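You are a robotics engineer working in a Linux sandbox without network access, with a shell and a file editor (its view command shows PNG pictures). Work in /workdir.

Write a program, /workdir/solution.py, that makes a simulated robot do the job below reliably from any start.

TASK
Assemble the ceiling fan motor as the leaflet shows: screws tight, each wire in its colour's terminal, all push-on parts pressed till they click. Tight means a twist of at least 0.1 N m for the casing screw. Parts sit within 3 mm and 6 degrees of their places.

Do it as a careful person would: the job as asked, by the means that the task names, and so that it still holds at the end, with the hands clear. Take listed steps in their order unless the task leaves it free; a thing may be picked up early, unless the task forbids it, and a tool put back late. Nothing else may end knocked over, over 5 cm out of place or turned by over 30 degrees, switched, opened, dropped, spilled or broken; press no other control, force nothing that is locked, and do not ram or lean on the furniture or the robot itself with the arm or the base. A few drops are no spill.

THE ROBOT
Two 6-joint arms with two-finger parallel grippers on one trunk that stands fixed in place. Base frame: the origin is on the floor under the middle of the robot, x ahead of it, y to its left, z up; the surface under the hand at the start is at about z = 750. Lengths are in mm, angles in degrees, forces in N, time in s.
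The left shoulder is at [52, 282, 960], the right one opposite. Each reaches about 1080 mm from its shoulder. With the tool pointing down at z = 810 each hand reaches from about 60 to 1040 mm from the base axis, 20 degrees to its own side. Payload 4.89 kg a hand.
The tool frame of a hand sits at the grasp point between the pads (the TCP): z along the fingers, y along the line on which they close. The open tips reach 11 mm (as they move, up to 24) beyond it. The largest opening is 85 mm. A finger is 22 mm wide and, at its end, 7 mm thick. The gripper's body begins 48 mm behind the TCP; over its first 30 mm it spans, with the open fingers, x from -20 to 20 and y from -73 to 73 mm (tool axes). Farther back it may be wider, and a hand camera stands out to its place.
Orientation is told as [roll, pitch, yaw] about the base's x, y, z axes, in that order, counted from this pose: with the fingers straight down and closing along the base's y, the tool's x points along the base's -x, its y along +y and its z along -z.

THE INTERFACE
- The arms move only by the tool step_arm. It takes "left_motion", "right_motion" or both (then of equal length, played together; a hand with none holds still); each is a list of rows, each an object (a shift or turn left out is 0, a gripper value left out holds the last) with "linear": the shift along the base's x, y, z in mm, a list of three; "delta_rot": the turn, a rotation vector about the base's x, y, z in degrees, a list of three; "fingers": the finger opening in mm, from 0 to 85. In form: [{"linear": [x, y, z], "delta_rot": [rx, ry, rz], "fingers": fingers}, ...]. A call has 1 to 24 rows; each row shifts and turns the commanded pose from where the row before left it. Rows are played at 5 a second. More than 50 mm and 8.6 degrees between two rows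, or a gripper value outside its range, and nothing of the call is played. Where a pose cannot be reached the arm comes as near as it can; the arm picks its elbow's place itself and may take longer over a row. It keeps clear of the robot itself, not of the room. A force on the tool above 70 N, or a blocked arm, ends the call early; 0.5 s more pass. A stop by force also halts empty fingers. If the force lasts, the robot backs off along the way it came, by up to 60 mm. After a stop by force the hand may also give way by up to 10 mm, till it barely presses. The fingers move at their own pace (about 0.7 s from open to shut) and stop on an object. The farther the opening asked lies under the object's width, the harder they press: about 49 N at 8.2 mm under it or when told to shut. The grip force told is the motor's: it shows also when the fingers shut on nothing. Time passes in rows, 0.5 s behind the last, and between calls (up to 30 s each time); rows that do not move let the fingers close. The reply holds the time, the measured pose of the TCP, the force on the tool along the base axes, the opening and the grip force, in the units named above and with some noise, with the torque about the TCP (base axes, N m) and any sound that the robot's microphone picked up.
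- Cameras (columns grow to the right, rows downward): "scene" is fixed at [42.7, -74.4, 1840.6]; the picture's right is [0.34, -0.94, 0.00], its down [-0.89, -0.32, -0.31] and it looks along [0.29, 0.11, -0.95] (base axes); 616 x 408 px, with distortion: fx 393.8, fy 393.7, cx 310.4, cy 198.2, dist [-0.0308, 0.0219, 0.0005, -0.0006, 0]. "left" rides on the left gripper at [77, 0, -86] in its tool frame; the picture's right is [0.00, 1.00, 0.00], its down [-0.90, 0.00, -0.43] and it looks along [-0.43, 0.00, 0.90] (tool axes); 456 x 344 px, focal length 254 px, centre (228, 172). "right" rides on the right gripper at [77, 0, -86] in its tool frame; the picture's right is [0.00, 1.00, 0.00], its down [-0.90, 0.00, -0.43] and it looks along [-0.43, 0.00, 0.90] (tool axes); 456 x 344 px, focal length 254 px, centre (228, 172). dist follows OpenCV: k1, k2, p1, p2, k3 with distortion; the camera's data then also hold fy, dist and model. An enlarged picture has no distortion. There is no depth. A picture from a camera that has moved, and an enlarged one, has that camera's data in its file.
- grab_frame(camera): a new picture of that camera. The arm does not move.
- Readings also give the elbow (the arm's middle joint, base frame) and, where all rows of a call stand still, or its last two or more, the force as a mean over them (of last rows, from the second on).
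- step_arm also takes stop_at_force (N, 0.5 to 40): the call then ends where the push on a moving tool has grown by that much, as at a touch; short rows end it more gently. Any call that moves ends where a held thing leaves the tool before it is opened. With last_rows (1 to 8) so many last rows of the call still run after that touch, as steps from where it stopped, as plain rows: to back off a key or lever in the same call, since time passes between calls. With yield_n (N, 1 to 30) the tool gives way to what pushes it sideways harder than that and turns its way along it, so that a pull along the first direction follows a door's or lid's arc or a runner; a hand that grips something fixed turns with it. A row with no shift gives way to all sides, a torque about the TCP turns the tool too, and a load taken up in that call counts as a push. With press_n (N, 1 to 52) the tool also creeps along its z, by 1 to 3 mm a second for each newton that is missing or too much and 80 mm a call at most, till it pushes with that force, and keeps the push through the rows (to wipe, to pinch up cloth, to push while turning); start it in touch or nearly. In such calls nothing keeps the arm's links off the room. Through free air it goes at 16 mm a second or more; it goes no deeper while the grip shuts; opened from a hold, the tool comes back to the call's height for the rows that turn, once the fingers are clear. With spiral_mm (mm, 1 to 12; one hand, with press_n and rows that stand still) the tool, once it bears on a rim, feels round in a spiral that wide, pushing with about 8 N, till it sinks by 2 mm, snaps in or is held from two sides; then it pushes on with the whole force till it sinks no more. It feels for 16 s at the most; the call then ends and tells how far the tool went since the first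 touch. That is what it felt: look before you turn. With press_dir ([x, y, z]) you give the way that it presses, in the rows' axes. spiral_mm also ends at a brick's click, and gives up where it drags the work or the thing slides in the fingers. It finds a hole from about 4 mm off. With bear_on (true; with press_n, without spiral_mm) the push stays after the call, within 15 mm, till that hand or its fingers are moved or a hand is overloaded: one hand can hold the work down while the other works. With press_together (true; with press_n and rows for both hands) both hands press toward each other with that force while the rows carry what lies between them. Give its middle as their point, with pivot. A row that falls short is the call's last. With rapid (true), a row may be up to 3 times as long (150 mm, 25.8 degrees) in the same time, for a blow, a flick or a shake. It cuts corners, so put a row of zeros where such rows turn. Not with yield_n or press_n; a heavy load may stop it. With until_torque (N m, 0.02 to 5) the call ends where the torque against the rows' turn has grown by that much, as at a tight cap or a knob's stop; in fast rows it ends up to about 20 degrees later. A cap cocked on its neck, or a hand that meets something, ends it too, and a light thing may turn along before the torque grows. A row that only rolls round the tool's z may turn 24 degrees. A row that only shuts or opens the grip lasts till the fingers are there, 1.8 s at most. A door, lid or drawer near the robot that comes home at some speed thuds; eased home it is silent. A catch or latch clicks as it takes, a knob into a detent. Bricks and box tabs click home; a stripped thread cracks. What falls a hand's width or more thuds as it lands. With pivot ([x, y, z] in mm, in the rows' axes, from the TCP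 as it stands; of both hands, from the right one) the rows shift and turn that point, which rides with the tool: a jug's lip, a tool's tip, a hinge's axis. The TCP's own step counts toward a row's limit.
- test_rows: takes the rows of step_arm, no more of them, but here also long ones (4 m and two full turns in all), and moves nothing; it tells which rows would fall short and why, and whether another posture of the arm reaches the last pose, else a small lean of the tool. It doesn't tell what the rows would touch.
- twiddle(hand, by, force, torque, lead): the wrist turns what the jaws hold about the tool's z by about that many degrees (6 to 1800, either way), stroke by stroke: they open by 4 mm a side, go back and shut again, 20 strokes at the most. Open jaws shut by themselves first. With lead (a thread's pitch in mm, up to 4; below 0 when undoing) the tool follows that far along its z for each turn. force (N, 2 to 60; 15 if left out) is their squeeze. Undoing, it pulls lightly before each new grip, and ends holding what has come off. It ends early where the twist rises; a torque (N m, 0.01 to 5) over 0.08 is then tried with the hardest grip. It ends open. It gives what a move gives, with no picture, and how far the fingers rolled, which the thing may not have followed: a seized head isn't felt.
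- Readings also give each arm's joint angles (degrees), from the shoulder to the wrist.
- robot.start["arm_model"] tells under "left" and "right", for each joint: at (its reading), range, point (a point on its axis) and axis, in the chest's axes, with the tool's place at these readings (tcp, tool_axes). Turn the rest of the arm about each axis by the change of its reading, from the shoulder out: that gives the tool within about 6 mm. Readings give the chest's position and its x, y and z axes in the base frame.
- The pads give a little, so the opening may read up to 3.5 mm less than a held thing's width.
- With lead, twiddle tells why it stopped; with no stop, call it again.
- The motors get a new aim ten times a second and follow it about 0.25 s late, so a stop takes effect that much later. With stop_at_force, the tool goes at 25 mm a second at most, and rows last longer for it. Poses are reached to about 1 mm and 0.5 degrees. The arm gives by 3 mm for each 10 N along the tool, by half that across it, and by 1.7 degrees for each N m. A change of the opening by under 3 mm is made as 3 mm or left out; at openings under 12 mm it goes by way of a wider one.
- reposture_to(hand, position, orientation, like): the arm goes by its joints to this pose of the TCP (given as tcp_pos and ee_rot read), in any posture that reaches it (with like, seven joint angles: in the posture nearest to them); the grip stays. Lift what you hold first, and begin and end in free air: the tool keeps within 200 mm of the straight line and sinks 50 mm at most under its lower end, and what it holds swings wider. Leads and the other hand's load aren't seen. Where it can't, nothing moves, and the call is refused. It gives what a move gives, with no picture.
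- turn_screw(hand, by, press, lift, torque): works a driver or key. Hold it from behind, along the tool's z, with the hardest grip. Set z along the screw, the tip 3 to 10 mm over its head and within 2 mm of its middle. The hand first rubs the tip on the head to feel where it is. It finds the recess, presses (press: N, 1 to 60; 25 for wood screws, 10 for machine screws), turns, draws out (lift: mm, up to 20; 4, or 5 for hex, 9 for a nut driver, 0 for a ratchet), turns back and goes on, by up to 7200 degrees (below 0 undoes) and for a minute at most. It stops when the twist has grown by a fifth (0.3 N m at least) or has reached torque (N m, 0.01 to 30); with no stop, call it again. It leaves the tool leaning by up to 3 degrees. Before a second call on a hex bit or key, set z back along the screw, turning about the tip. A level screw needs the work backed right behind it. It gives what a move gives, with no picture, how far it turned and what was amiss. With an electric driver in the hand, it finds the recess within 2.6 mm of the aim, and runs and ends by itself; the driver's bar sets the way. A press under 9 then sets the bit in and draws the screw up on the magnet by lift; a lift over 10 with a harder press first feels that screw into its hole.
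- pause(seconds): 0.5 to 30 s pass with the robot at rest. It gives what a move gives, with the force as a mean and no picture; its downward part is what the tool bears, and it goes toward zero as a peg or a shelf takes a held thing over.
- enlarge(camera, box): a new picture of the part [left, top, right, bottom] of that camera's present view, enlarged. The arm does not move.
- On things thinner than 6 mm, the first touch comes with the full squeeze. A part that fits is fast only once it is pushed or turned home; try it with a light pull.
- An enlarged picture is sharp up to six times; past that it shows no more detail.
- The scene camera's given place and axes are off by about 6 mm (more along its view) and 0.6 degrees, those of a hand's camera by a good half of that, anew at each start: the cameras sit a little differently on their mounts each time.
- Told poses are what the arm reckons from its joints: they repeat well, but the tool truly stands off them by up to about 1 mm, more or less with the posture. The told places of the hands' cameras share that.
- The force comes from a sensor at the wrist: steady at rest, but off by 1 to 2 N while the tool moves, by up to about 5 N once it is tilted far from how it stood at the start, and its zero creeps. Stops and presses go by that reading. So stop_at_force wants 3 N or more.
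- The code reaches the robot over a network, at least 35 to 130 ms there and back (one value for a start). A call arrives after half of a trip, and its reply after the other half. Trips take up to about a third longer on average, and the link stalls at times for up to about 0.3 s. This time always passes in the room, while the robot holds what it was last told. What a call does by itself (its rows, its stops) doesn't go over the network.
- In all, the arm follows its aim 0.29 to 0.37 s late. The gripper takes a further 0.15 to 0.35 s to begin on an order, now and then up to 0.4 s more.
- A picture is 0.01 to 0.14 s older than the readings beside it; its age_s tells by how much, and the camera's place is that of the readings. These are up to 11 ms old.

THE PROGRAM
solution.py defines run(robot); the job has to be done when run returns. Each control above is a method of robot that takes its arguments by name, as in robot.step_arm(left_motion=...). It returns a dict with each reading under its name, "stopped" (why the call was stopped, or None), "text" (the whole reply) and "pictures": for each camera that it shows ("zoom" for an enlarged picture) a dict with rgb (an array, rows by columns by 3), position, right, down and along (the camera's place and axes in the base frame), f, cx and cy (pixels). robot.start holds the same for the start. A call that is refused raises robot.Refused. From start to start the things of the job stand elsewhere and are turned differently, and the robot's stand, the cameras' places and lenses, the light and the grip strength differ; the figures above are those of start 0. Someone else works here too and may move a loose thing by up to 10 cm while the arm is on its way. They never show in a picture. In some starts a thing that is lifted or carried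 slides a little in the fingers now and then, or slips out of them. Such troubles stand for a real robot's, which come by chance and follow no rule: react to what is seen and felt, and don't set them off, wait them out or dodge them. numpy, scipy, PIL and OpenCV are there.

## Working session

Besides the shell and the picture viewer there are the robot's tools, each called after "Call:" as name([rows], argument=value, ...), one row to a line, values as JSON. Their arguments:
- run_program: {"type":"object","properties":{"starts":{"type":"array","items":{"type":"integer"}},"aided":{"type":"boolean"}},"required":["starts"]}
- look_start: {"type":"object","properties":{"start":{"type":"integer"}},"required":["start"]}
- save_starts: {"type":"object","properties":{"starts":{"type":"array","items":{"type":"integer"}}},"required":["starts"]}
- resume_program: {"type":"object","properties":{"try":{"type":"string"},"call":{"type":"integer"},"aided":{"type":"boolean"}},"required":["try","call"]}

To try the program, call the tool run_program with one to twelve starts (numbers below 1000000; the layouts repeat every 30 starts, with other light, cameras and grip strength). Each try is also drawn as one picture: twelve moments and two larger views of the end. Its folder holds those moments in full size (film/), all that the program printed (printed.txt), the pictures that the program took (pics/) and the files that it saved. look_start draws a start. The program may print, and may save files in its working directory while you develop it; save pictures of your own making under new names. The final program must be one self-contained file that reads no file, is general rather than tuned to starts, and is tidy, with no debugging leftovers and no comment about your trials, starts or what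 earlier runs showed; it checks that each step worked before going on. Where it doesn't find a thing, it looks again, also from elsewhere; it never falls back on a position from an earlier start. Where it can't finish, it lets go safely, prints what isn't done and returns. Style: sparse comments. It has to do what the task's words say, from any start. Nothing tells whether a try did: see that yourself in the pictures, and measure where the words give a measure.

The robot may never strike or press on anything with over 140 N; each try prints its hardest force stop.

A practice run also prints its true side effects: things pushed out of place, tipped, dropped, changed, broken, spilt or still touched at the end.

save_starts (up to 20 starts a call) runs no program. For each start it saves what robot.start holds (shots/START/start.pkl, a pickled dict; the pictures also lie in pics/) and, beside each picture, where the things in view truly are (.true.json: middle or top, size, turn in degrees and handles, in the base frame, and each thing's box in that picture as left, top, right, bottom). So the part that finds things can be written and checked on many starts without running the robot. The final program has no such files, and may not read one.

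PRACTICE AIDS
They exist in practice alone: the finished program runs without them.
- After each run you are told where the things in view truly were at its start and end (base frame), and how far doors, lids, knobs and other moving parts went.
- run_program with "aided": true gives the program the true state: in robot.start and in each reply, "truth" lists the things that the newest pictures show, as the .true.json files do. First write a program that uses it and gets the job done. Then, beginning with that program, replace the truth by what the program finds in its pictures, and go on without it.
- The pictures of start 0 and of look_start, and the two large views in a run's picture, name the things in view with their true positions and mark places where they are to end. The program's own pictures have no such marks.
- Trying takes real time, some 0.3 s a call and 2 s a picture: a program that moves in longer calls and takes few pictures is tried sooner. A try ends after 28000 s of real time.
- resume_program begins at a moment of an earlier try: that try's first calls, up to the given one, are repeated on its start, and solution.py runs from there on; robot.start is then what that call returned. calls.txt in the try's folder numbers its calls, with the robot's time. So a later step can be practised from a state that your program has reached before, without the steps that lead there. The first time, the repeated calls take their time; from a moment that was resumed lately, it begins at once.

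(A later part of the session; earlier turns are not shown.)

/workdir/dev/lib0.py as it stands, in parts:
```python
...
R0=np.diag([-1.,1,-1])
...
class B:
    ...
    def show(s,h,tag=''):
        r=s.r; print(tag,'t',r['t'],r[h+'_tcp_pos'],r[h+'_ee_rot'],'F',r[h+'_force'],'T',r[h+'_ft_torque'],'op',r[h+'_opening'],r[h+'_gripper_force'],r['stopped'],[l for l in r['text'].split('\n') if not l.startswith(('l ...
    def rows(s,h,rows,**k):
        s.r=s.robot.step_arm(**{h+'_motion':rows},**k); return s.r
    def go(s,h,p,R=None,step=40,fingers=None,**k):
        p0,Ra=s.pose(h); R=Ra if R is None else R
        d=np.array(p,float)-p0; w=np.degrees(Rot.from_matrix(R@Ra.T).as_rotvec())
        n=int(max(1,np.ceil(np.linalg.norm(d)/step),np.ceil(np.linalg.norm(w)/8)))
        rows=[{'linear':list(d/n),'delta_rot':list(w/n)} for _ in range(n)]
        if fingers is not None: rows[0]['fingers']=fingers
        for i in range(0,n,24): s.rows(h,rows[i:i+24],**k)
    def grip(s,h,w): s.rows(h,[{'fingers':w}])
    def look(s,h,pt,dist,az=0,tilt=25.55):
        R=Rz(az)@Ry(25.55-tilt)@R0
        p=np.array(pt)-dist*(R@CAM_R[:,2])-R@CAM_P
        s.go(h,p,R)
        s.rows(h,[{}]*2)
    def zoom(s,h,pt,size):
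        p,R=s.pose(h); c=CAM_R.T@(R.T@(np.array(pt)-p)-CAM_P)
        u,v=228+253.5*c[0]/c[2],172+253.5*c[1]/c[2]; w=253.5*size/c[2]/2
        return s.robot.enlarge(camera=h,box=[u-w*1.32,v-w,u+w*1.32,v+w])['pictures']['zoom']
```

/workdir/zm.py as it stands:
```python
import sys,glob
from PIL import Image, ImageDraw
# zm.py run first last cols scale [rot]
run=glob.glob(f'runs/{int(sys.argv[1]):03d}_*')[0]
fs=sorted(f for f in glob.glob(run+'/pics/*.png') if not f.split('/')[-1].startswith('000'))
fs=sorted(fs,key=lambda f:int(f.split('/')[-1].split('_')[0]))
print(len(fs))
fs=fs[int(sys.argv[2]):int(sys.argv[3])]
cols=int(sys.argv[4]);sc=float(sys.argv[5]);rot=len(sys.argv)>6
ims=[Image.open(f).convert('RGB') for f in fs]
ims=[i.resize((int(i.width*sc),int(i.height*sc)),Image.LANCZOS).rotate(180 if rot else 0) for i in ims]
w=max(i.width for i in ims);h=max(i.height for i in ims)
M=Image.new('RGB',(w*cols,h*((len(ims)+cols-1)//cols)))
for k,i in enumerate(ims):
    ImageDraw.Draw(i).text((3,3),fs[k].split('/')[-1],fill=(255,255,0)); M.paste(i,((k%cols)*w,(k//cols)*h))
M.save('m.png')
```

View /workdir/m2.png

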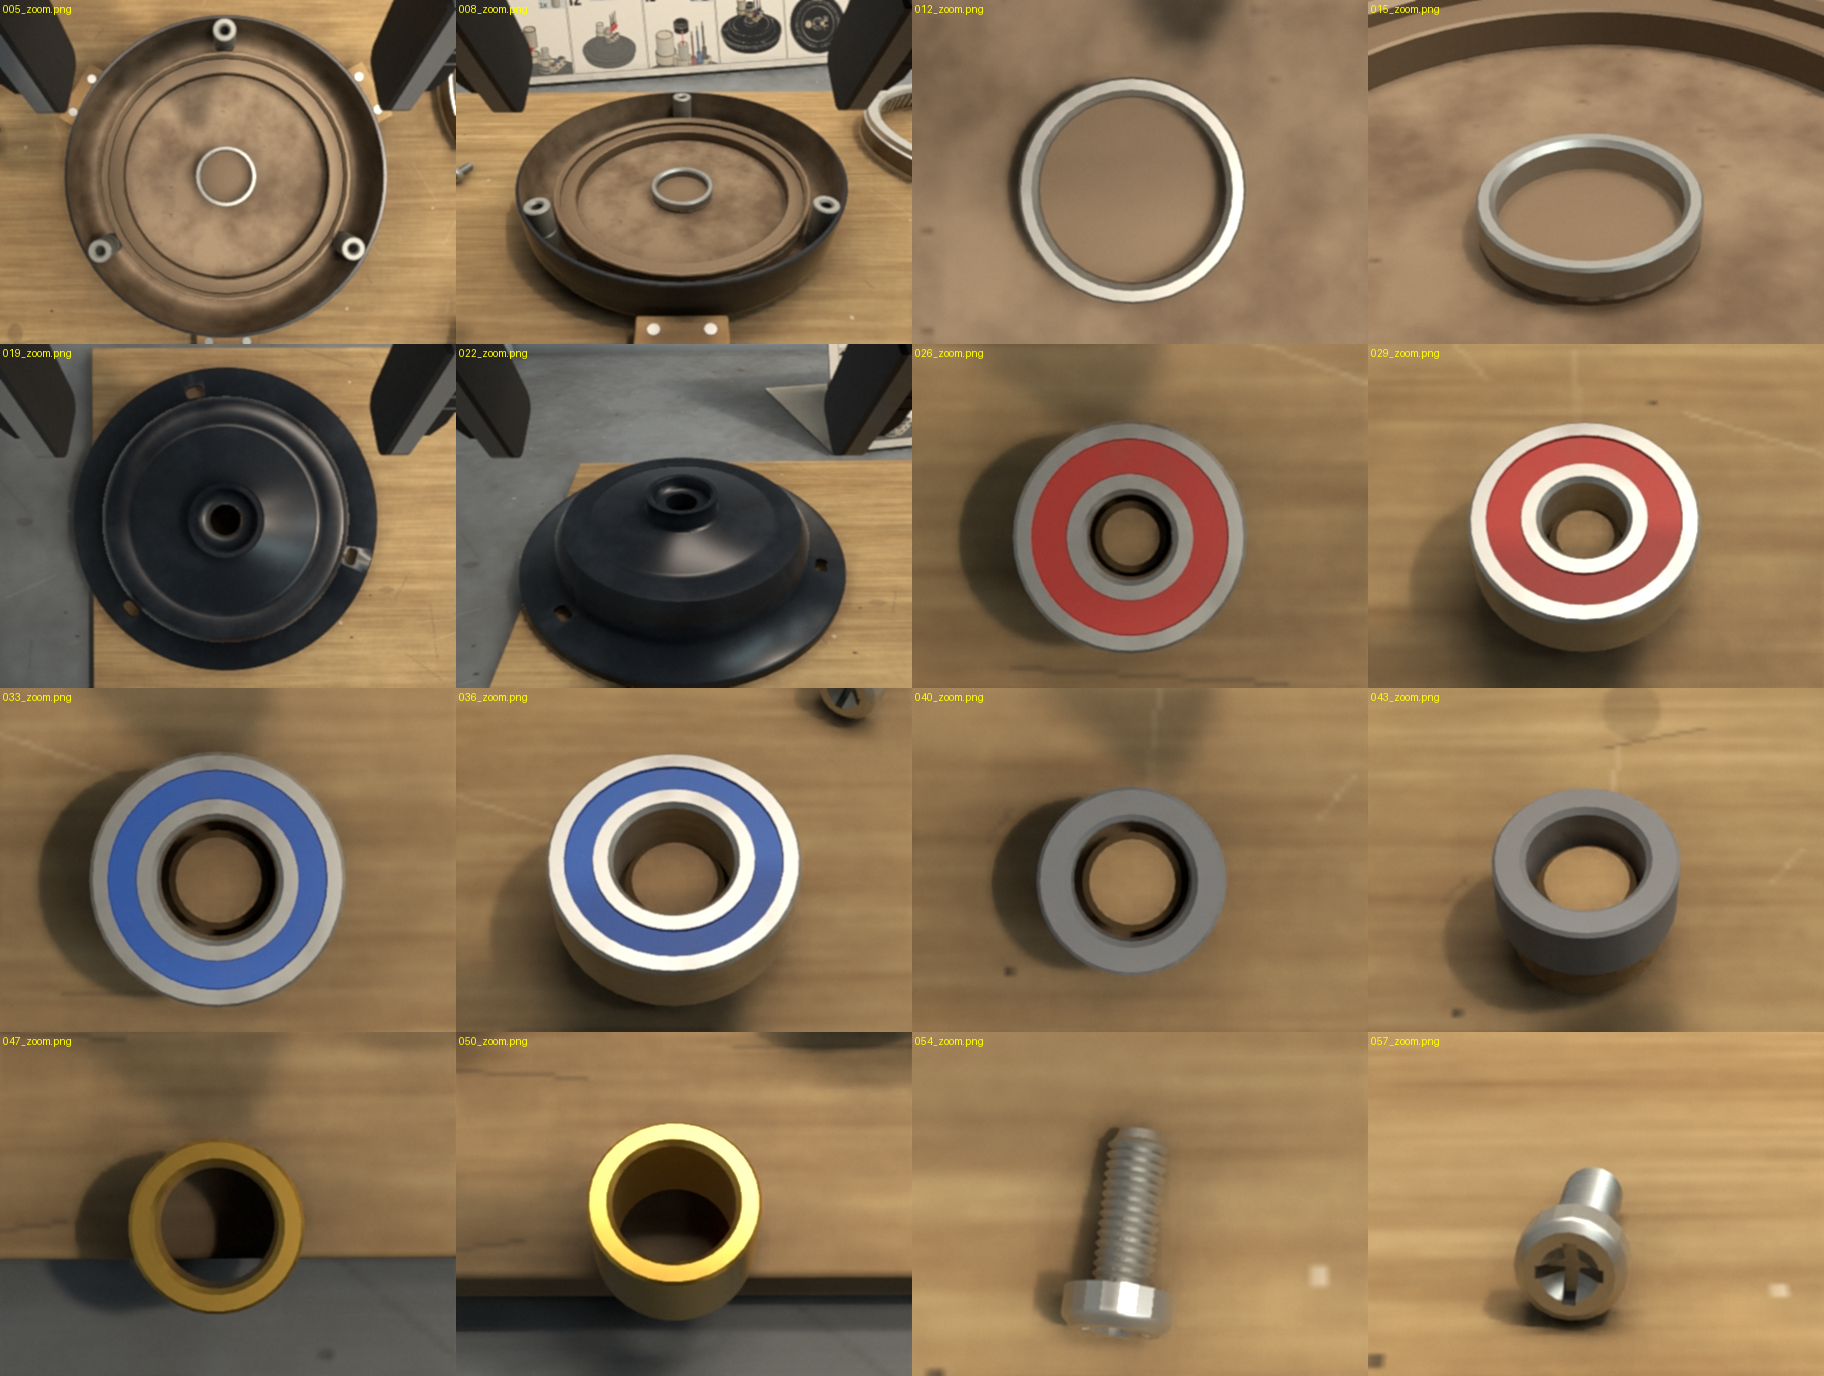

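View /workdir/m.png

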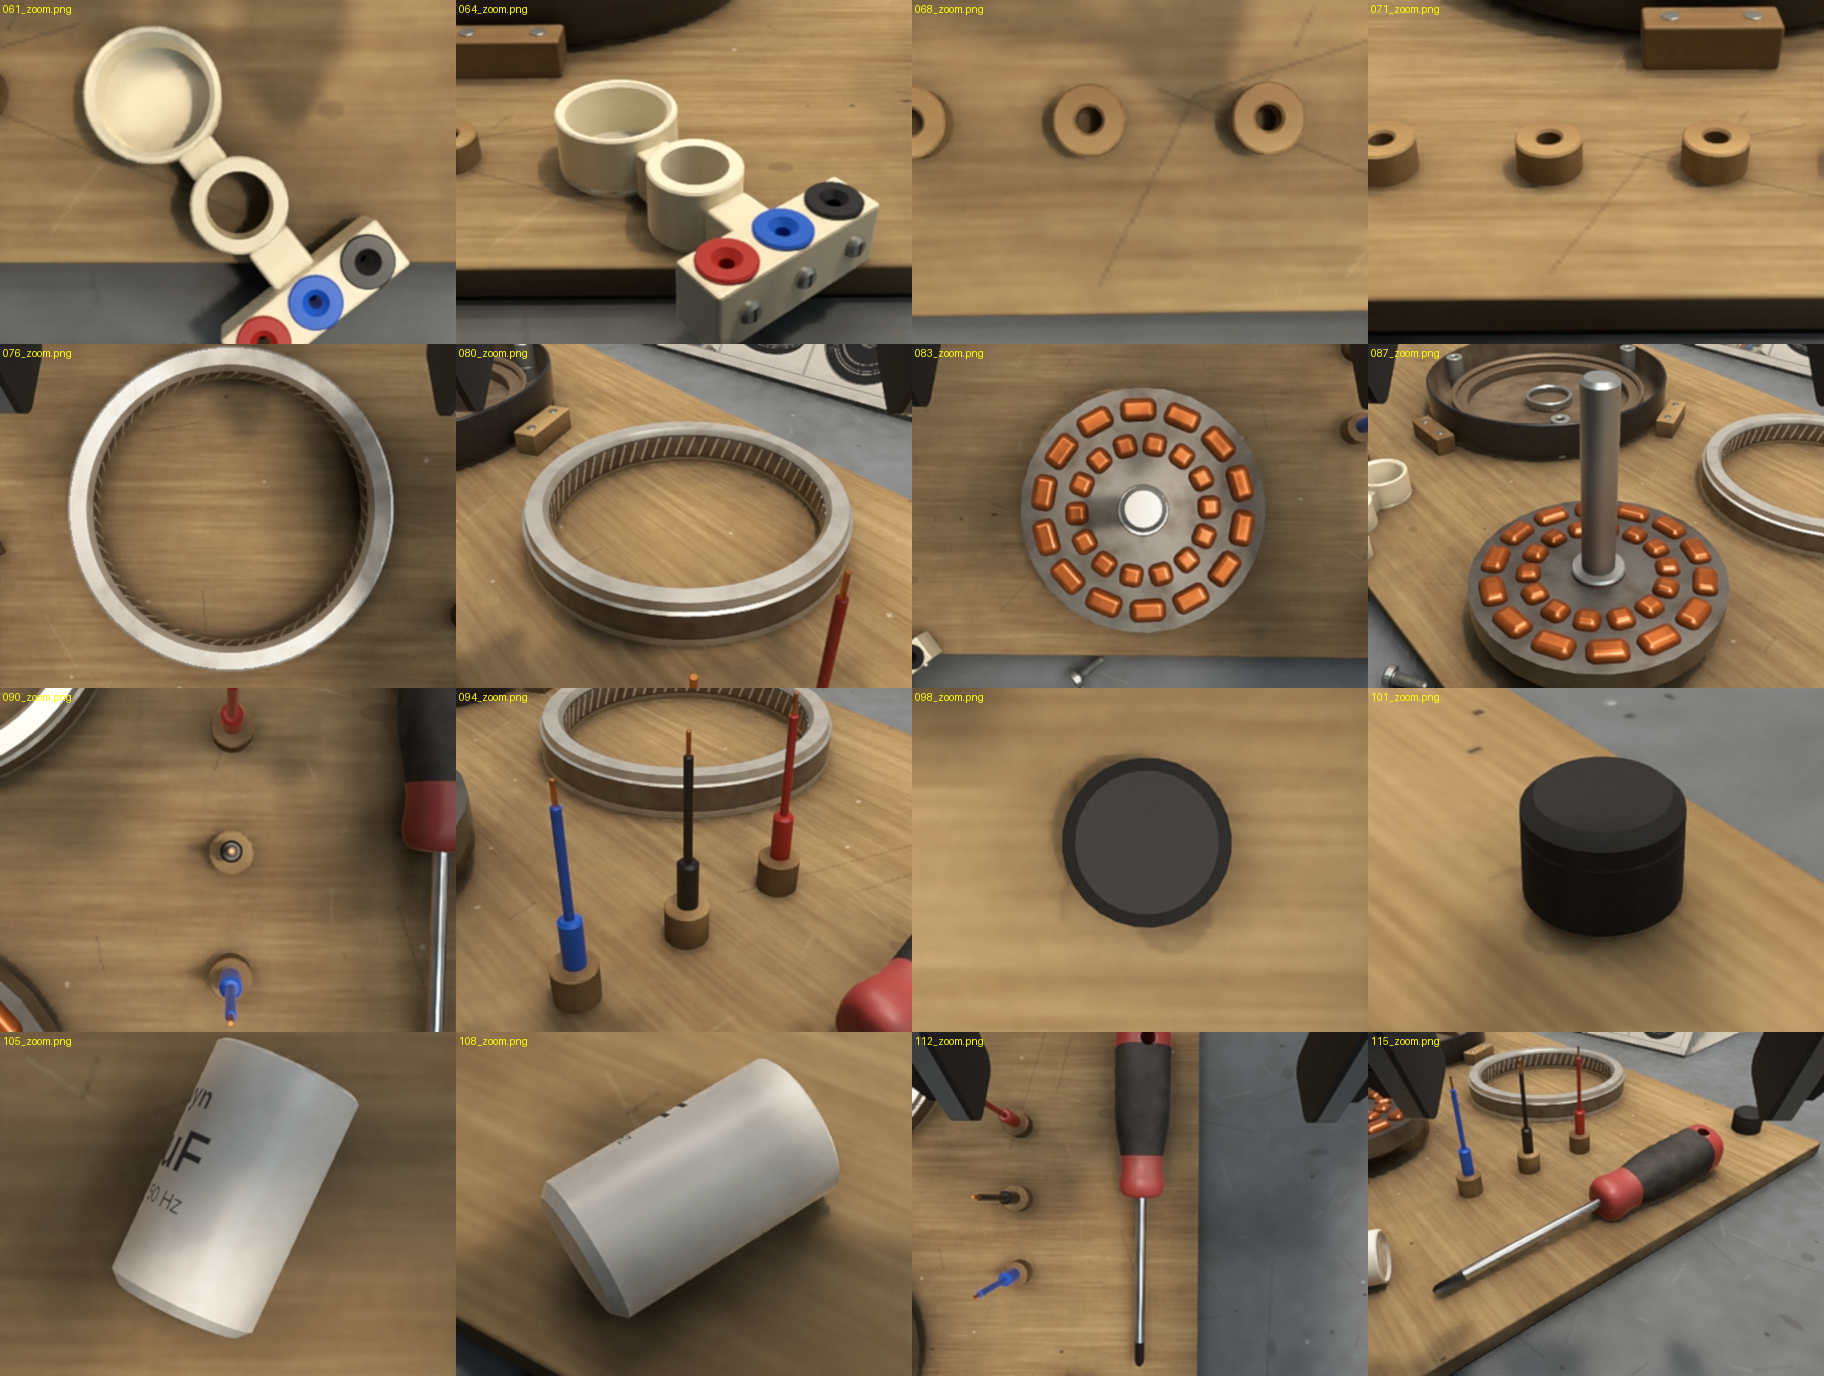

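```bash
cd /workdir; cat > dev/e2.py <<'E'
def run(robot):
    b=B(robot)
    C=np.array([464.,110,0])
    b.go('right',[400,-450,1050])
    h='left'
    P=np.array([400,270,850.])
    b.go(h,P,R0); b.show(h,'go')
    b.rows(h,[{}]); b.show(h,'still')
    b.r=robot.pause(seconds=1); b.show(h,'pause')
    for i in range(3):
        b.go(h,P,R0); b.show(h,'again')
    for i in range(4):
        b.rows(h,[{'linear':[0.2,0,0]}]); b.show(h,'+0.2')
    for i in range(4):
        b.rows(h,[{'linear':[-0.2,0,0]}]); b.show(h,'-0.2')
    for w in (85,60,42,32,22,10,0):
        b.go(h,[400,270,795],R0,fingers=w); b.grip(h,w)
        b.rows(h,[{'linear':[0,0,-1.5]}]*20,stop_at_force=4); b.show(h,'touch %d'%w)
        b.r=robot.pause(seconds=0.5); b.show(h,'   pause')
    b.rows(h,[{}]*6,press_n=20); b.show(h,'press20')
    b.r=robot.pause(seconds=0.5); b.show(h,'   pause')
    b.rows(h,[{}]*6,press_n=50); b.show(h,'press50')
    b.r=robot.pause(seconds=0.5); b.show(h,'   pause')
    b.rows(h,[{'linear':[0,0,1]}]); b.show(h,'up1')
    b.go(h,[400,270,900],R0,fingers=85)
    for h in ('left','right'):
        for pt in ([(-150,345,780)] if h=='left' else [])+[(0,0,775)]:
            for az,tilt,d in [(0,25,180),(60,25,180),(-60,25,180),(120,25,180),(-120,25,180),(0,0,180),(0,25,320),(0,45,200)]:
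                if abs(az)==120: b.look(h,C+pt,d,0,tilt)
                b.look(h,C+pt,d,az,tilt)
                b.zoom(h,C+pt,50)
        b.go(h,[400,450 if h=='left' else -450,1050],R0)
    pickle.dump(1,open('x.pkl','wb'))
E
cat dev/lib0.py dev/e2.py > solution.py
```

```text
(no output)
```

Call:
run_program(starts=[0])

```text
start 0: the program ran to its end; ended at 195 s after 135 calls; force stops 1, the hardest at 76 N; side effects: none; picture: runs/006_start0/film.png
truly, at the start (base frame, mm): fan rotor middle [524.0, -105.0, 773.0], turned -90.0 degrees; wound stator middle [339.0, -105.0, 828.0], turned -177.0 degrees; brass spacer middle [264.0, 418.0, 770.0], turned 114.0 degrees; upper fan casing middle [512.0, 459.0, 784.0], turned 163.0 degrees; stop collar middle [314.0, 260.0, 775.0], turned -90.0 degrees; red-sealed bearing middle [314.0, 455.0, 775.0], turned -90.0 degrees; blue-sealed bearing middle [314.0, 385.0, 775.0], turned -90.0 degrees; casing screw middle [489.0, 263.0, 766.0], turned -8.0 degrees; nylon terminal holder middle [280.0, 50.0, 771.0], turned -142.0 degrees; running capacitor middle [295.0, -254.0, 775.0], turned -116.0 degrees; red wire tail middle [474.0, -220.0, 798.0], turned -90.0 degrees; black wire tail middle [429.0, -220.0, 798.0], turned -90.0 degrees; rubber shaft cap middle [601.0, -279.0, 770.0], turned 44.0 degrees; fan leaflet middle [788.0, 123.0, 883.0], turned -80.0 degrees; lower fan casing middle [464.0, 110.0, 777.0], turned -90.0 degrees; fan job board middle [444.0, 110.0, 763.0], turned -90.0 degrees
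truly, at the end (base frame, mm): fan rotor middle [524.0, -105.0, 773.0], turned -90.0 degrees; wound stator middle [339.0, -105.0, 828.0], turned -177.0 degrees; brass spacer middle [264.0, 418.0, 770.0], turned 114.0 degrees; upper fan casing middle [512.0, 459.0, 784.0], turned 163.0 degrees; stop collar middle [314.0, 260.0, 775.0], turned -90.0 degrees; red-sealed bearing middle [314.0, 455.0, 775.0], turned -90.0 degrees; blue-sealed bearing middle [314.0, 385.0, 775.0], turned -90.0 degrees; casing screw middle [489.0, 263.0, 766.0], turned -8.0 degrees; nylon terminal holder middle [280.0, 50.0, 771.0], turned -142.0 degrees; running capacitor middle [295.0, -254.0, 775.0], turned -116.0 degrees; red wire tail middle [474.0, -220.0, 798.0], turned -90.0 degrees; blue wire tail middle [384.0, -220.0, 798.0], turned -90.0 degrees; black wire tail middle [429.0, -220.0, 798.0], turned -90.0 degrees; rubber shaft cap middle [601.0, -279.0, 770.0], turned 44.0 degrees; new armature middle [519.0, -610.0, 828.0], turned -90.0 degrees; red screwdriver middle [429.0, -295.0, 777.0], turned 180.0 degrees
0.1] T [0.14, 0.03, -0.01] op 22.3 0.2 stopped in row 9 (left hand): the force on the tool changed by as much as was asked; the commanded pose now lies on the row's line, as far along as the tool got ["stopped in row 9 (left hand): the force on the tool changed by as much as was asked; the commanded pose now lies on the row's line, as far along as the tool got"]
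   pause t 47.1 [400.0, 269.5, 786.1] [0.0, 0.0, 0.0] F [0.1, -0.8, 0.1] T [0.11, 0.02, 0.0] op 22.3 0.0 None []
touch 10 t 51.8 [399.7, 270.4, 786.4] [0.0, 0.0, 0.0] F [-0.3, 0.0, 0.6] T [0.01, -0.06, 0.0] op 10.5 0.1 stopped in row 9 (left hand): the force on the tool changed by as much as was asked; the commanded pose now lies on the row's line, as far along as the tool got ["stopped in row 9 (left hand): the force on the tool changed by as much as was asked; the commanded pose now lies on the row's line, as far along as the tool got"]
   pause t 52.8 [399.7, 270.3, 786.4] [0.0, 0.0, 0.0] F [-0.2, -0.1, 0.3] T [0.03, -0.04, 0.01] op 10.5 0.1 None []
touch 0 t 57.5 [399.7, 270.4, 786.0] [0.0, 0.0, 0.0] F [0.3, -0.7, 0.3] T [0.09, 0.01, 0.01] op 0.0 35.5 stopped in row 9 (left hand): the force on the tool changed by as much as was asked; the commanded pose now lies on the row's line, as far along as the tool got ["stopped in row 9 (left hand): the force on the tool changed by as much as was asked; the commanded pose now lies on the row's line, as far along as the tool got"]
   pause t 58.6 [399.6, 270.4, 786.0] [0.0, 0.0, 0.0] F [0.3, -0.7, -0.1] T [0.11, 0.04, 0.01] op 0.0 35.4 None []
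press20 t 60.6 [399.6, 270.4, 786.0] [0.0, 0.0, 0.0] F [-4.5, 0.6, 20.7] T [0.07, 0.14, 0.02] op 0.0 39.1 None []
   pause t 61.6 [399.6, 270.4, 786.0] [0.0, 0.0, 0.0] F [-4.4, 0.5, 20.7] T [0.08, 0.16, 0.01] op 0.0 38.9 None []
press50 t 63.5 [399.6, 270.3, 785.9] [0.1, -0.1, 0.0] F [-10.4, 1.4, 50.3] T [0.13, 0.35, 0.02] op 0.0 38.9 None []
   pause t 64.5 [399.7, 270.3, 785.9] [0.1, -0.1, 0.0] F [-10.4, 1.6, 50.4] T [0.09, 0.34, 0.0] op 0.0 38.9 None []
up1 t 65.4 [400.9, 270.6, 786.2] [0.0, 0.0, 0.0] F [0.4, -1.2, 1.0] T [0.05, -0.06, -0.01] op 0.0 39.1 stopped in row 1 (left hand): the force on the tool passed its limit at 76 N (the readings are from after the stop); the commanded pose is now the measured one ['stops so far: 1, the hardest at 76 N', 'stopped in row 1 (left hand): the force on the tool passed its limit at 76 N (the readings are from after the stop); the commanded pose is now the measured one']
```

```bash
cd /workdir; ls runs/006*; cut -c1-230 runs/006*/printed.txt;  python3 zm.py 6 0 24 8 0.5 r
```

```text
calls.txt
film
film.png
pics
printed.txt
solution.py
x.pkl
go t 4.3 [399.4, 270.1, 850.3] [0.0, -0.1, 0.0] F [0.6, -0.5, 0.2] T [0.09, 0.1, -0.01] op 85.2 0.0 None []
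still t 5.2 [399.7, 270.1, 850.4] [0.0, 0.0, 0.0] F [0.6, -0.3, 0.3] T [0.06, 0.08, 0.0] op 85.2 0.0 None []
pause t 6.8 [399.7, 270.1, 850.4] [0.0, 0.0, 0.0] F [0.6, -0.1, 0.2] T [0.03, 0.09, -0.01] op 85.2 0.0 None []
again t 7.7 [399.7, 270.1, 850.4] [0.0, 0.0, 0.0] F [0.7, -0.5, -0.2] T [0.08, 0.1, 0.0] op 85.2 0.1 None []
again t 8.5 [400.8, 269.7, 849.6] [0.0, 0.0, 0.0] F [0.5, -0.1, 0.2] T [0.02, 0.08, 0.0] op 85.2 0.0 None []
again t 9.4 [399.5, 270.3, 849.7] [0.0, 0.0, 0.0] F [0.4, -0.2, 0.2] T [0.03, 0.06, 0.0] op 85.2 0.1 None []
+0.2 t 10.3 [399.5, 270.3, 849.6] [0.0, 0.0, 0.0] F [0.2, -0.3, 0.4] T [0.04, 0.04, 0.01] op 85.2 0.0 None []
+0.2 t 11.2 [399.5, 270.3, 849.6] [0.0, 0.0, 0.0] F [0.4, -0.4, 0.4] T [0.06, 0.05, 0.0] op 85.2 0.1 None []
+0.2 t 12.1 [400.2, 270.6, 849.4] [0.0, 0.0, 0.0] F [0.2, -0.2, 0.2] T [0.03, 0.02, 0.01] op 85.2 0.0 None []
+0.2 t 12.9 [400.1, 270.6, 849.5] [0.0, 0.0, 0.0] F [0.3, -0.1, 0.1] T [0.01, 0.04, 0.01] op 85.2 0.0 None []
-0.2 t 13.8 [400.2, 270.6, 849.5] [0.0, 0.0, 0.0] F [0.2, -0.4, 0.2] T [0.05, 0.03, 0.0] op 85.2 0.1 None []
-0.2 t 14.7 [400.2, 270.6, 849.5] [0.0, 0.0, 0.0] F [0.0, -0.2, 0.2] T [0.02, 0.0, 0.0] op 85.2 0.1 None []
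-0.2 t 15.6 [400.1, 270.6, 849.5] [0.0, 0.0, 0.0] F [-0.1, -0.3, 0.1] T [0.04, 0.0, 0.01] op 85.2 0.0 None []
-0.2 t 16.5 [399.4, 270.3, 849.6] [0.0, 0.0, 0.0] F [0.3, 0.2, -0.1] T [-0.03, 0.04, 0.0] op 85.2 0.1 None []
touch 85 t 22.4 [400.2, 269.6, 773.0] [0.0, 0.0, 0.0] F [0.2, -0.8, 0.3] T [0.13, 0.01, 0.0] op 85.2 0.0 stopped in row 17 (left hand): the force on the tool changed by as much as was asked; the commanded pose now lies on the row'
   pause t 23.4 [400.2, 269.6, 773.1] [0.0, 0.0, 0.0] F [0.1, -0.9, 0.3] T [0.13, 0.02, 0.01] op 85.2 0.1 None []
touch 60 t 28.6 [400.1, 269.7, 781.1] [0.0, 0.0, 0.0] F [0.4, -0.3, 0.6] T [0.05, 0.01, -0.02] op 60.5 0.2 stopped in row 11 (left hand): the force on the tool changed by as much as was asked; the commanded pose now lies on the ro
   pause t 29.7 [400.1, 269.7, 781.1] [0.0, 0.0, 0.0] F [0.1, -0.2, 0.6] T [0.05, 0.01, -0.01] op 60.5 0.0 None []
touch 42 t 34.6 [400.0, 270.7, 784.4] [0.0, 0.0, 0.0] F [0.3, -0.2, -0.1] T [0.01, 0.04, 0.0] op 42.5 0.0 stopped in row 10 (left hand): the force on the tool changed by as much as was asked; the commanded pose now lies on the row
   pause t 35.6 [399.9, 270.7, 784.4] [0.0, 0.0, 0.0] F [0.3, -0.2, 0.2] T [0.02, 0.04, -0.01] op 42.5 0.0 None []
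touch 32 t 40.4 [400.2, 269.9, 785.4] [0.0, 0.0, 0.0] F [-0.1, -0.3, 0.3] T [0.05, -0.01, 0.02] op 32.5 0.1 stopped in row 9 (left hand): the force on the tool changed by as much as was asked; the commanded pose now lies on the ro
   pause t 41.4 [400.1, 269.9, 785.4] [0.0, 0.0, 0.0] F [-0.1, -0.3, 0.2] T [0.06, -0.02, 0.01] op 32.5 0.1 None []
touch 22 t 46.1 [400.1, 269.5, 786.1] [0.0, 0.0, 0.0] F [0.2, -1.0, 0.1] T [0.14, 0.03, -0.01] op 22.3 0.2 stopped in row 9 (left hand): the force on the tool changed by as much as was asked; the commanded pose now lies on the row
   pause t 47.1 [400.0, 269.5, 786.1] [0.0, 0.0, 0.0] F [0.1, -0.8, 0.1] T [0.11, 0.02, 0.0] op 22.3 0.0 None []
touch 10 t 51.8 [399.7, 270.4, 786.4] [0.0, 0.0, 0.0] F [-0.3, 0.0, 0.6] T [0.01, -0.06, 0.0] op 10.5 0.1 stopped in row 9 (left hand): the force on the tool changed by as much as was asked; the commanded pose now lies on the row'
   pause t 52.8 [399.7, 270.3, 786.4] [0.0, 0.0, 0.0] F [-0.2, -0.1, 0.3] T [0.03, -0.04, 0.01] op 10.5 0.1 None []
touch 0 t 57.5 [399.7, 270.4, 786.0] [0.0, 0.0, 0.0] F [0.3, -0.7, 0.3] T [0.09, 0.01, 0.01] op 0.0 35.5 stopped in row 9 (left hand): the force on the tool changed by as much as was asked; the commanded pose now lies on the row's
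   pause t 58.6 [399.6, 270.4, 786.0] [0.0, 0.0, 0.0] F [0.3, -0.7, -0.1] T [0.11, 0.04, 0.01] op 0.0 35.4 None []
press20 t 60.6 [399.6, 270.4, 786.0] [0.0, 0.0, 0.0] F [-4.5, 0.6, 20.7] T [0.07, 0.14, 0.02] op 0.0 39.1 None []
   pause t 61.6 [399.6, 270.4, 786.0] [0.0, 0.0, 0.0] F [-4.4, 0.5, 20.7] T [0.08, 0.16, 0.01] op 0.0 38.9 None []
press50 t 63.5 [399.6, 270.3, 785.9] [0.1, -0.1, 0.0] F [-10.4, 1.4, 50.3] T [0.13, 0.35, 0.02] op 0.0 38.9 None []
   pause t 64.5 [399.7, 270.3, 785.9] [0.1, -0.1, 0.0] F [-10.4, 1.6, 50.4] T [0.09, 0.34, 0.0] op 0.0 38.9 None []
up1 t 65.4 [400.9, 270.6, 786.2] [0.0, 0.0, 0.0] F [0.4, -1.2, 1.0] T [0.05, -0.06, -0.01] op 0.0 39.1 stopped in row 1 (left hand): the force on the tool passed its limit at 76 N (the readings are from after the stop); the comman
24
```

View /workdir/m.png

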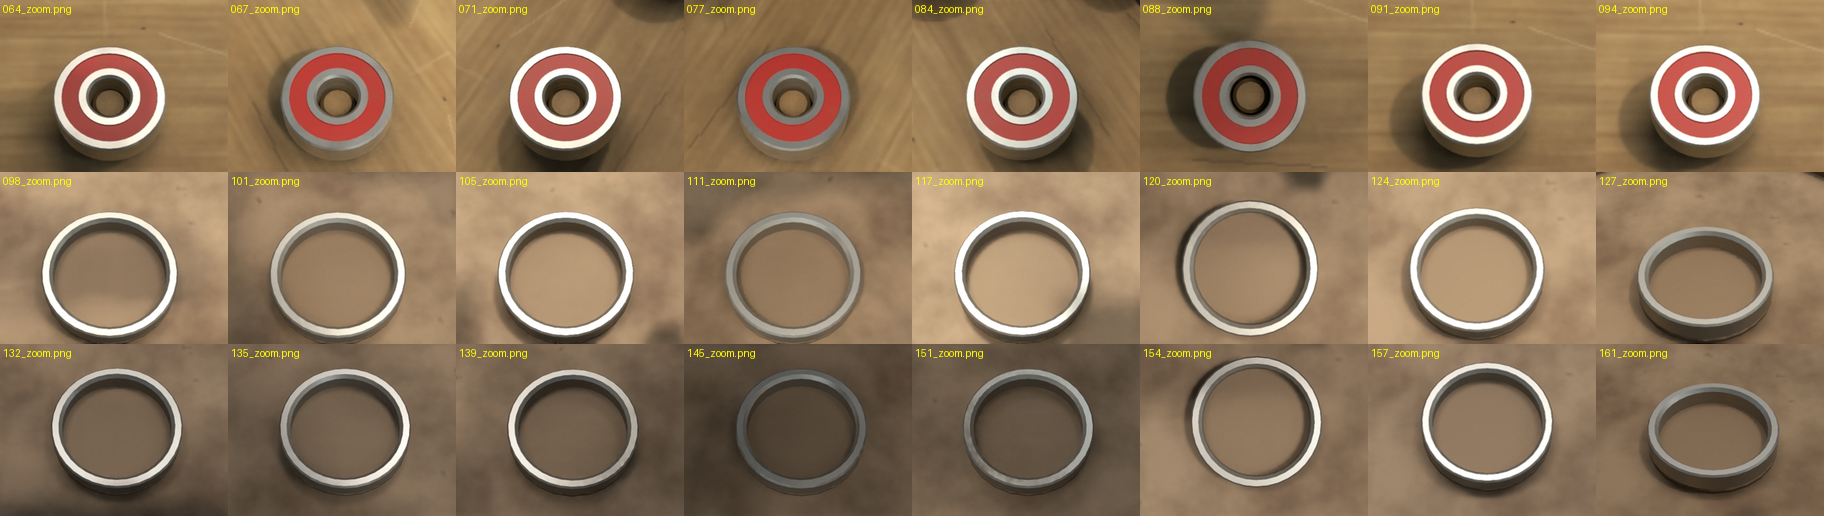

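```bash
cd /workdir
cat > dev/core.py <<'E'
import cv2
import numpy as np
from scipy.optimize import least_squares
from scipy.spatial.transform import Rotation

UP = np.array([0.0, 0.0, 1.0])
DOWNWARD = np.diag([-1.0, 1.0, -1.0])


def vec(*values):
    return np.array(values, float)


def unit(v):
    return np.asarray(v, float) / np.linalg.norm(v)


def turn(rotvec):
    return Rotation.from_rotvec(np.radians(rotvec)).as_matrix()


def turn_y(deg):
    return turn([0, deg, 0])


def turn_z(deg):
    return turn([0, 0, deg])


def rotvec(matrix):
    return np.degrees(Rotation.from_matrix(matrix).as_rotvec())


def turn_onto(a, b):
    """The smallest rotation that takes direction a to direction b."""
    axis = np.cross(unit(a), unit(b))
    size = np.linalg.norm(axis)
    return turn(axis / max(size, 1e-9) * np.degrees(np.arctan2(size, unit(a) @ unit(b))))


def wrap(deg, period=360.0):
    return (deg + period / 2) % period - period / 2


def bearing(v):
    return float(np.degrees(np.arctan2(v[1], v[0])))


def heading(deg):
    return vec(np.cos(np.radians(deg)), np.sin(np.radians(deg)), 0)


def flat(v):
    return float(np.hypot(v[0], v[1]))


class View:
    """A picture with its camera; mount is the camera's correction (shift, turn) in its own axes."""

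    def __init__(self, picture, mount=np.zeros(6)):
        self.rgb = np.asarray(picture["rgb"], np.float32)[..., :3]
        self.told = (np.array(picture["position"], float),
                     np.array([picture["right"], picture["down"], picture["along"]], float).T)
        self.f = float(picture["f"])
        self.centre = vec(picture["cx"], picture["cy"]) - 0.5
        self.size = vec(self.rgb.shape[1], self.rgb.shape[0])
        self.log = np.log(cv2.GaussianBlur(self.rgb, (0, 0), 0.8) + 12)
        self.remount(mount)

    def remount(self, mount):
        self.eye = self.told[0] + self.told[1] @ mount[:3]
        self.axes = self.told[1] @ turn(mount[3:])

    def project(self, points):
        local = (np.asarray(points, float) - self.eye) @ self.axes
        return self.f * local[..., :2] / np.maximum(local[..., 2:], 1.0) + self.centre

    def ray(self, pixel):
        return unit(self.axes @ np.append((np.asarray(pixel) - self.centre) / self.f, 1))

    def on_level(self, pixel, z):
        ray = self.ray(pixel)
        return self.eye + ray * (z - self.eye[2]) / ray[2]

    def scale(self, point):
        return self.f / np.linalg.norm(point - self.eye)

    def inside(self, pixels, margin=2):
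        return np.all((pixels >= margin) & (pixels <= self.size - 1 - margin), axis=-1)

    def sample(self, image, pixels):
        grid = np.asarray(pixels, np.float32)
        grid = grid[None] if grid.ndim == 2 else grid
        out = cv2.remap(image, grid[..., 0], grid[..., 1], cv2.INTER_LINEAR, borderMode=cv2.BORDER_REPLICATE)
        return out[0] if np.ndim(pixels) == 2 else out


def circle(centre, radius, axis=UP, count=72, arc=(0, 360)):
    """Points and tangents of a circle, as rows of six numbers."""
    frame = turn_onto(UP, axis)
    a = np.radians(np.linspace(arc[0], arc[1], count, endpoint=False))[:, None]
    spoke = np.cos(a) * frame[:, 0] + np.sin(a) * frame[:, 1]
    return np.hstack([centre + radius * spoke, np.cross(frame[:, 2], spoke)])


def segment(a, b, count=12):
    t = np.linspace(0.08, 0.92, count)[:, None]
    return np.hstack([a + t * (b - a), np.tile(unit(b - a), (count, 1))])


def trace(view, edges):
    pixels = view.project(edges[:, :3])
    along = view.project(edges[:, :3] + 0.05 * edges[:, 3:]) - pixels
    along /= np.linalg.norm(along, axis=1, keepdims=True) + 1e-12
    return pixels, np.stack([along[:, 1], -along[:, 0]], 1)


def nearest_edges(view, edges, reach):
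    """For each model point, the picture's edge within reach (mm) across it, and how clear it is."""
    pixels, normals = trace(view, edges)
    reach = max(2.0, reach * view.scale(edges[:, :3].mean(0)))
    offsets = np.arange(-np.ceil(reach) - 1, np.ceil(reach) + 1.1, 0.5)
    strip = view.sample(view.log, pixels[:, None] + offsets[None, :, None] * normals[:, None])
    slope = np.linalg.norm(strip[:, 2:] - strip[:, :-2], axis=2)
    offsets = offsets[1:-1]
    peak = (slope[:, 1:-1] >= slope[:, :-2]) & (slope[:, 1:-1] >= slope[:, 2:])
    merit = peak * np.sqrt(slope[:, 1:-1]) * np.exp(-(offsets[1:-1] / reach) ** 2)
    rows, best = np.arange(len(pixels)), merit.argmax(1) + 1
    before, at, after = slope[rows, best - 1], slope[rows, best], slope[rows, best + 1]
    shift = offsets[best] + 0.25 * (after - before) / np.maximum(2 * at - before - after, 1e-6)
    weight = at ** 2 / (at ** 2 + 0.04 ** 2) * (merit.max(1) > 0) * view.inside(pixels)
    return pixels + shift[:, None] * normals, normals, weight


def fit_edges(model, guess, views, reaches=(1.5, 0.8, 0.4), spread=None):
    """Fits model(params, view) -> edges to the views; returns the params and the share of edges met."""
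    guess = np.array(guess, float)
    params = guess.copy()
    for reach in reaches:
        found = [nearest_edges(view, model(params, view), reach) for view in views]
        scales = [view.scale(model(params, view)[:, :3].mean(0)) for view in views]

        def misses(p):
            return np.concatenate([((view.project(model(p, view)[:, :3]) - at) * normal).sum(1) / scale
                                   for view, (at, normal, _), scale in zip(views, found, scales)])

        weights = np.concatenate([weight for _, _, weight in found])

        def residuals(p):
            miss = misses(p) / (0.3 * reach)
            robust = np.sign(miss) * np.sqrt(np.log1p(miss ** 2) * weights)
            return robust if spread is None else np.append(robust, (p - guess) / spread)

        step = least_squares(lambda d: residuals(params + d - 1), np.ones(len(params)),
                             diff_step=1e-3, max_nfev=15)
        params = params + step.x - 1
    slack = max(0.25, 0.8 / min(scales))
    return params, float(np.mean(weights * (np.abs(misses(params)) < slack)))
E
cat > dev/util.py <<'E'
import glob,json,os,sys,numpy as np,cv2
from PIL import Image, ImageDraw
def pics(run):
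    d=glob.glob(f'/workdir/runs/{int(run):03d}_*')[0]
    fs=sorted(glob.glob(d+'/pics/*.png'),key=lambda f:int(f.split('/')[-1].split('_')[0]))
    out={}
    for f in fs:
        j=f[:-4]+'.json'
        if not os.path.exists(j): continue
        p=json.load(open(j)); p['rgb']=np.array(Image.open(f).convert('RGB'))
        n=f.split('/')[-1][:-4]
        out[n if n.startswith('000') else int(n.split('_')[0])]=p
    return out
def draw(view,edges=None,s=1,col=(0,255,0),text=None):
    im=cv2.resize(np.clip(view.rgb,0,255).astype(np.uint8),None,fx=s,fy=s,interpolation=cv2.INTER_CUBIC)
    if edges is not None:
        for u,v in view.project(np.asarray(edges)[:,:3]):
            x,y=int(round((u+.5)*s-.5)),int(round((v+.5)*s-.5))
            if 0<=x<im.shape[1]-1 and 0<=y<im.shape[0]-1: im[y:y+2,x:x+2]=col
    if text: cv2.putText(im,text,(3,12),0,0.42,(255,255,0),1)
    return im
def sheet(ims,cols,out='/workdir/m.png',s=1):
    ims=[np.clip(i,0,255).astype(np.uint8) for i in ims]
    ims=[np.dstack([i]*3) if i.ndim==2 else i for i in ims]
    w=max(i.shape[1] for i in ims);h=max(i.shape[0] for i in ims)
    M=np.zeros((h*((len(ims)+cols-1)//cols),w*cols,3),np.uint8)
    for k,i in enumerate(ims): M[(k//cols)*h:(k//cols)*h+i.shape[0],(k%cols)*w:(k%cols)*w+i.shape[1]]=i
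    if s!=1: M=cv2.resize(M,None,fx=s,fy=s,interpolation=cv2.INTER_AREA)
    Image.fromarray(M).save(out)
np.set_printoptions(precision=2,suppress=True,linewidth=200)
E
cat > dev/t1.py <<'E'
import sys; sys.path.insert(0,'/workdir/dev')
from core import *; from util import *
P=pics(6); ks=[k for k in P if isinstance(k,int)]
def coarse(v,c,radii):
    best=None
    for dx in np.arange(-8,8,.5):
      for dy in np.arange(-8,8,.5):
        e=np.vstack([circle(c+[dx,dy,0],r,count=36) for r in radii]); px,n=trace(v,e)
        s=np.sqrt(np.linalg.norm(v.sample(v.log,px+1.5*n)-v.sample(v.log,px-1.5*n),axis=1)).mean()
        if best is None or s>best[0]: best=(s,c+[dx,dy,0])
    return best[1]
ims=[]
for grp,c,radii in [(ks[:8],vec(314,455,780),(13.5,8.7)),(ks[8:16],vec(464,110,775),(18.9,16.8)),(ks[16:],vec(464,110,775),(18.9,16.8))]:
    V=[View(P[k]) for k in grp]; px=[]
    for v in V:
        c1=coarse(v,c,radii)
        m=lambda p,v:np.vstack([circle(vec(p[0],p[1],c[2]),r) for r in p[2:]])
        p,q=fit_edges(m,[*c1[:2],*radii],[v],(0.8,0.5,0.3)); print(p,round(q,2))
        px.append(v.project(vec(p[0],p[1],c[2]))); ims.append(draw(v,m(p,v)))
    def res(x):
        o=[]
        for v,u in zip(V,px):
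            v.remount(x[3:]); o+=list((v.project(x[:3])-u)/v.scale(c)/0.15)
        return np.r_[o,x[3:6]/3,x[6:]/0.3]
    s=least_squares(res,np.r_[c,np.zeros(6)]); print('cal',s.x,'res',s.fun[:16]*.15,'sd',np.sqrt(np.diag(np.linalg.inv(s.jac.T@s.jac))))
sheet([ims[i] for i in (0,3,5,8,11,13,15,19)],4)
E
python3 dev/t1.py
```

```text
[309.41 455.45  13.79   8.98] 0.99
[311.3  451.43  13.82   8.94] 0.99
[312.26 459.63  13.78   8.97] 0.99
[315.87 450.69  13.84   8.94] 0.98
[317.05 458.75  13.79   8.96] 0.99
[309.67 455.66  13.97   8.99] 0.99
[310.28 456.01  13.68   8.89] 0.99
[310.52 455.9   13.64   8.87] 0.99
cal [314.13 455.05 780.38  -0.21   5.58   0.49   0.37  -0.13   0.02] res [ 0.22  0.03 -0.02 -0.12 -0.09  0.19 -0.07 -0.03 -0.06 -0.02  0.04  0.02 -0.06  0.09  0.05 -0.15] sd [0.07 0.07 0.41 0.21 0.27 2.96 0.06 0.06 0.3 ]
[457.71 110.43  19.24  16.62] 0.61
[460.48 104.58  18.69  16.65] 0.51
[461.48 115.72  19.26  16.63] 0.63
[466.67 104.07  19.24  16.64] 0.62
[467.9  114.99  18.67  16.61] 0.55
[460.56 110.76  18.59  16.85] 0.59
[458.67 110.89  19.23  16.55] 0.67
[456.63 110.64  19.08  17.24] 0.92
cal [464.33 109.87 772.08  -0.23   4.98   4.57   0.21  -0.14   0.07] res [ 0.12  0.48  0.01  0.35  0.16  0.31 -0.19  0.07  0.14  0.1  -0.19 -0.56 -0.01  0.08 -0.04 -0.82] sd [0.07 0.07 0.32 0.24 0.26 2.91 0.07 0.07 0.3 ]
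[465.55 110.05  18.96  17.03] 0.99
[464.83 111.21  18.9   17.01] 0.99
[464.88 109.21  18.91  17.  ] 0.99
[463.49 110.88  18.82  17.08] 0.87
[463.67 109.03  18.89  17.05] 0.98
[466.17 110.08  18.81  16.93] 0.99
[466.32 109.82  19.02  17.1 ] 0.99
[465.49 109.95  19.01  17.19] 0.94
cal [464.27 110.03 773.28  -0.42  -0.89  -0.17   0.3    0.11   0.02] res [ 0.04 -0.04 -0.04 -0.07 -0.04  0.19 -0.18  0.08  0.09  0.06  0.04 -0.08 -0.   -0.01  0.1  -0.13] sd [0.07 0.07 0.31 0.24 0.26 2.96 0.07 0.07 0.3 ]
```

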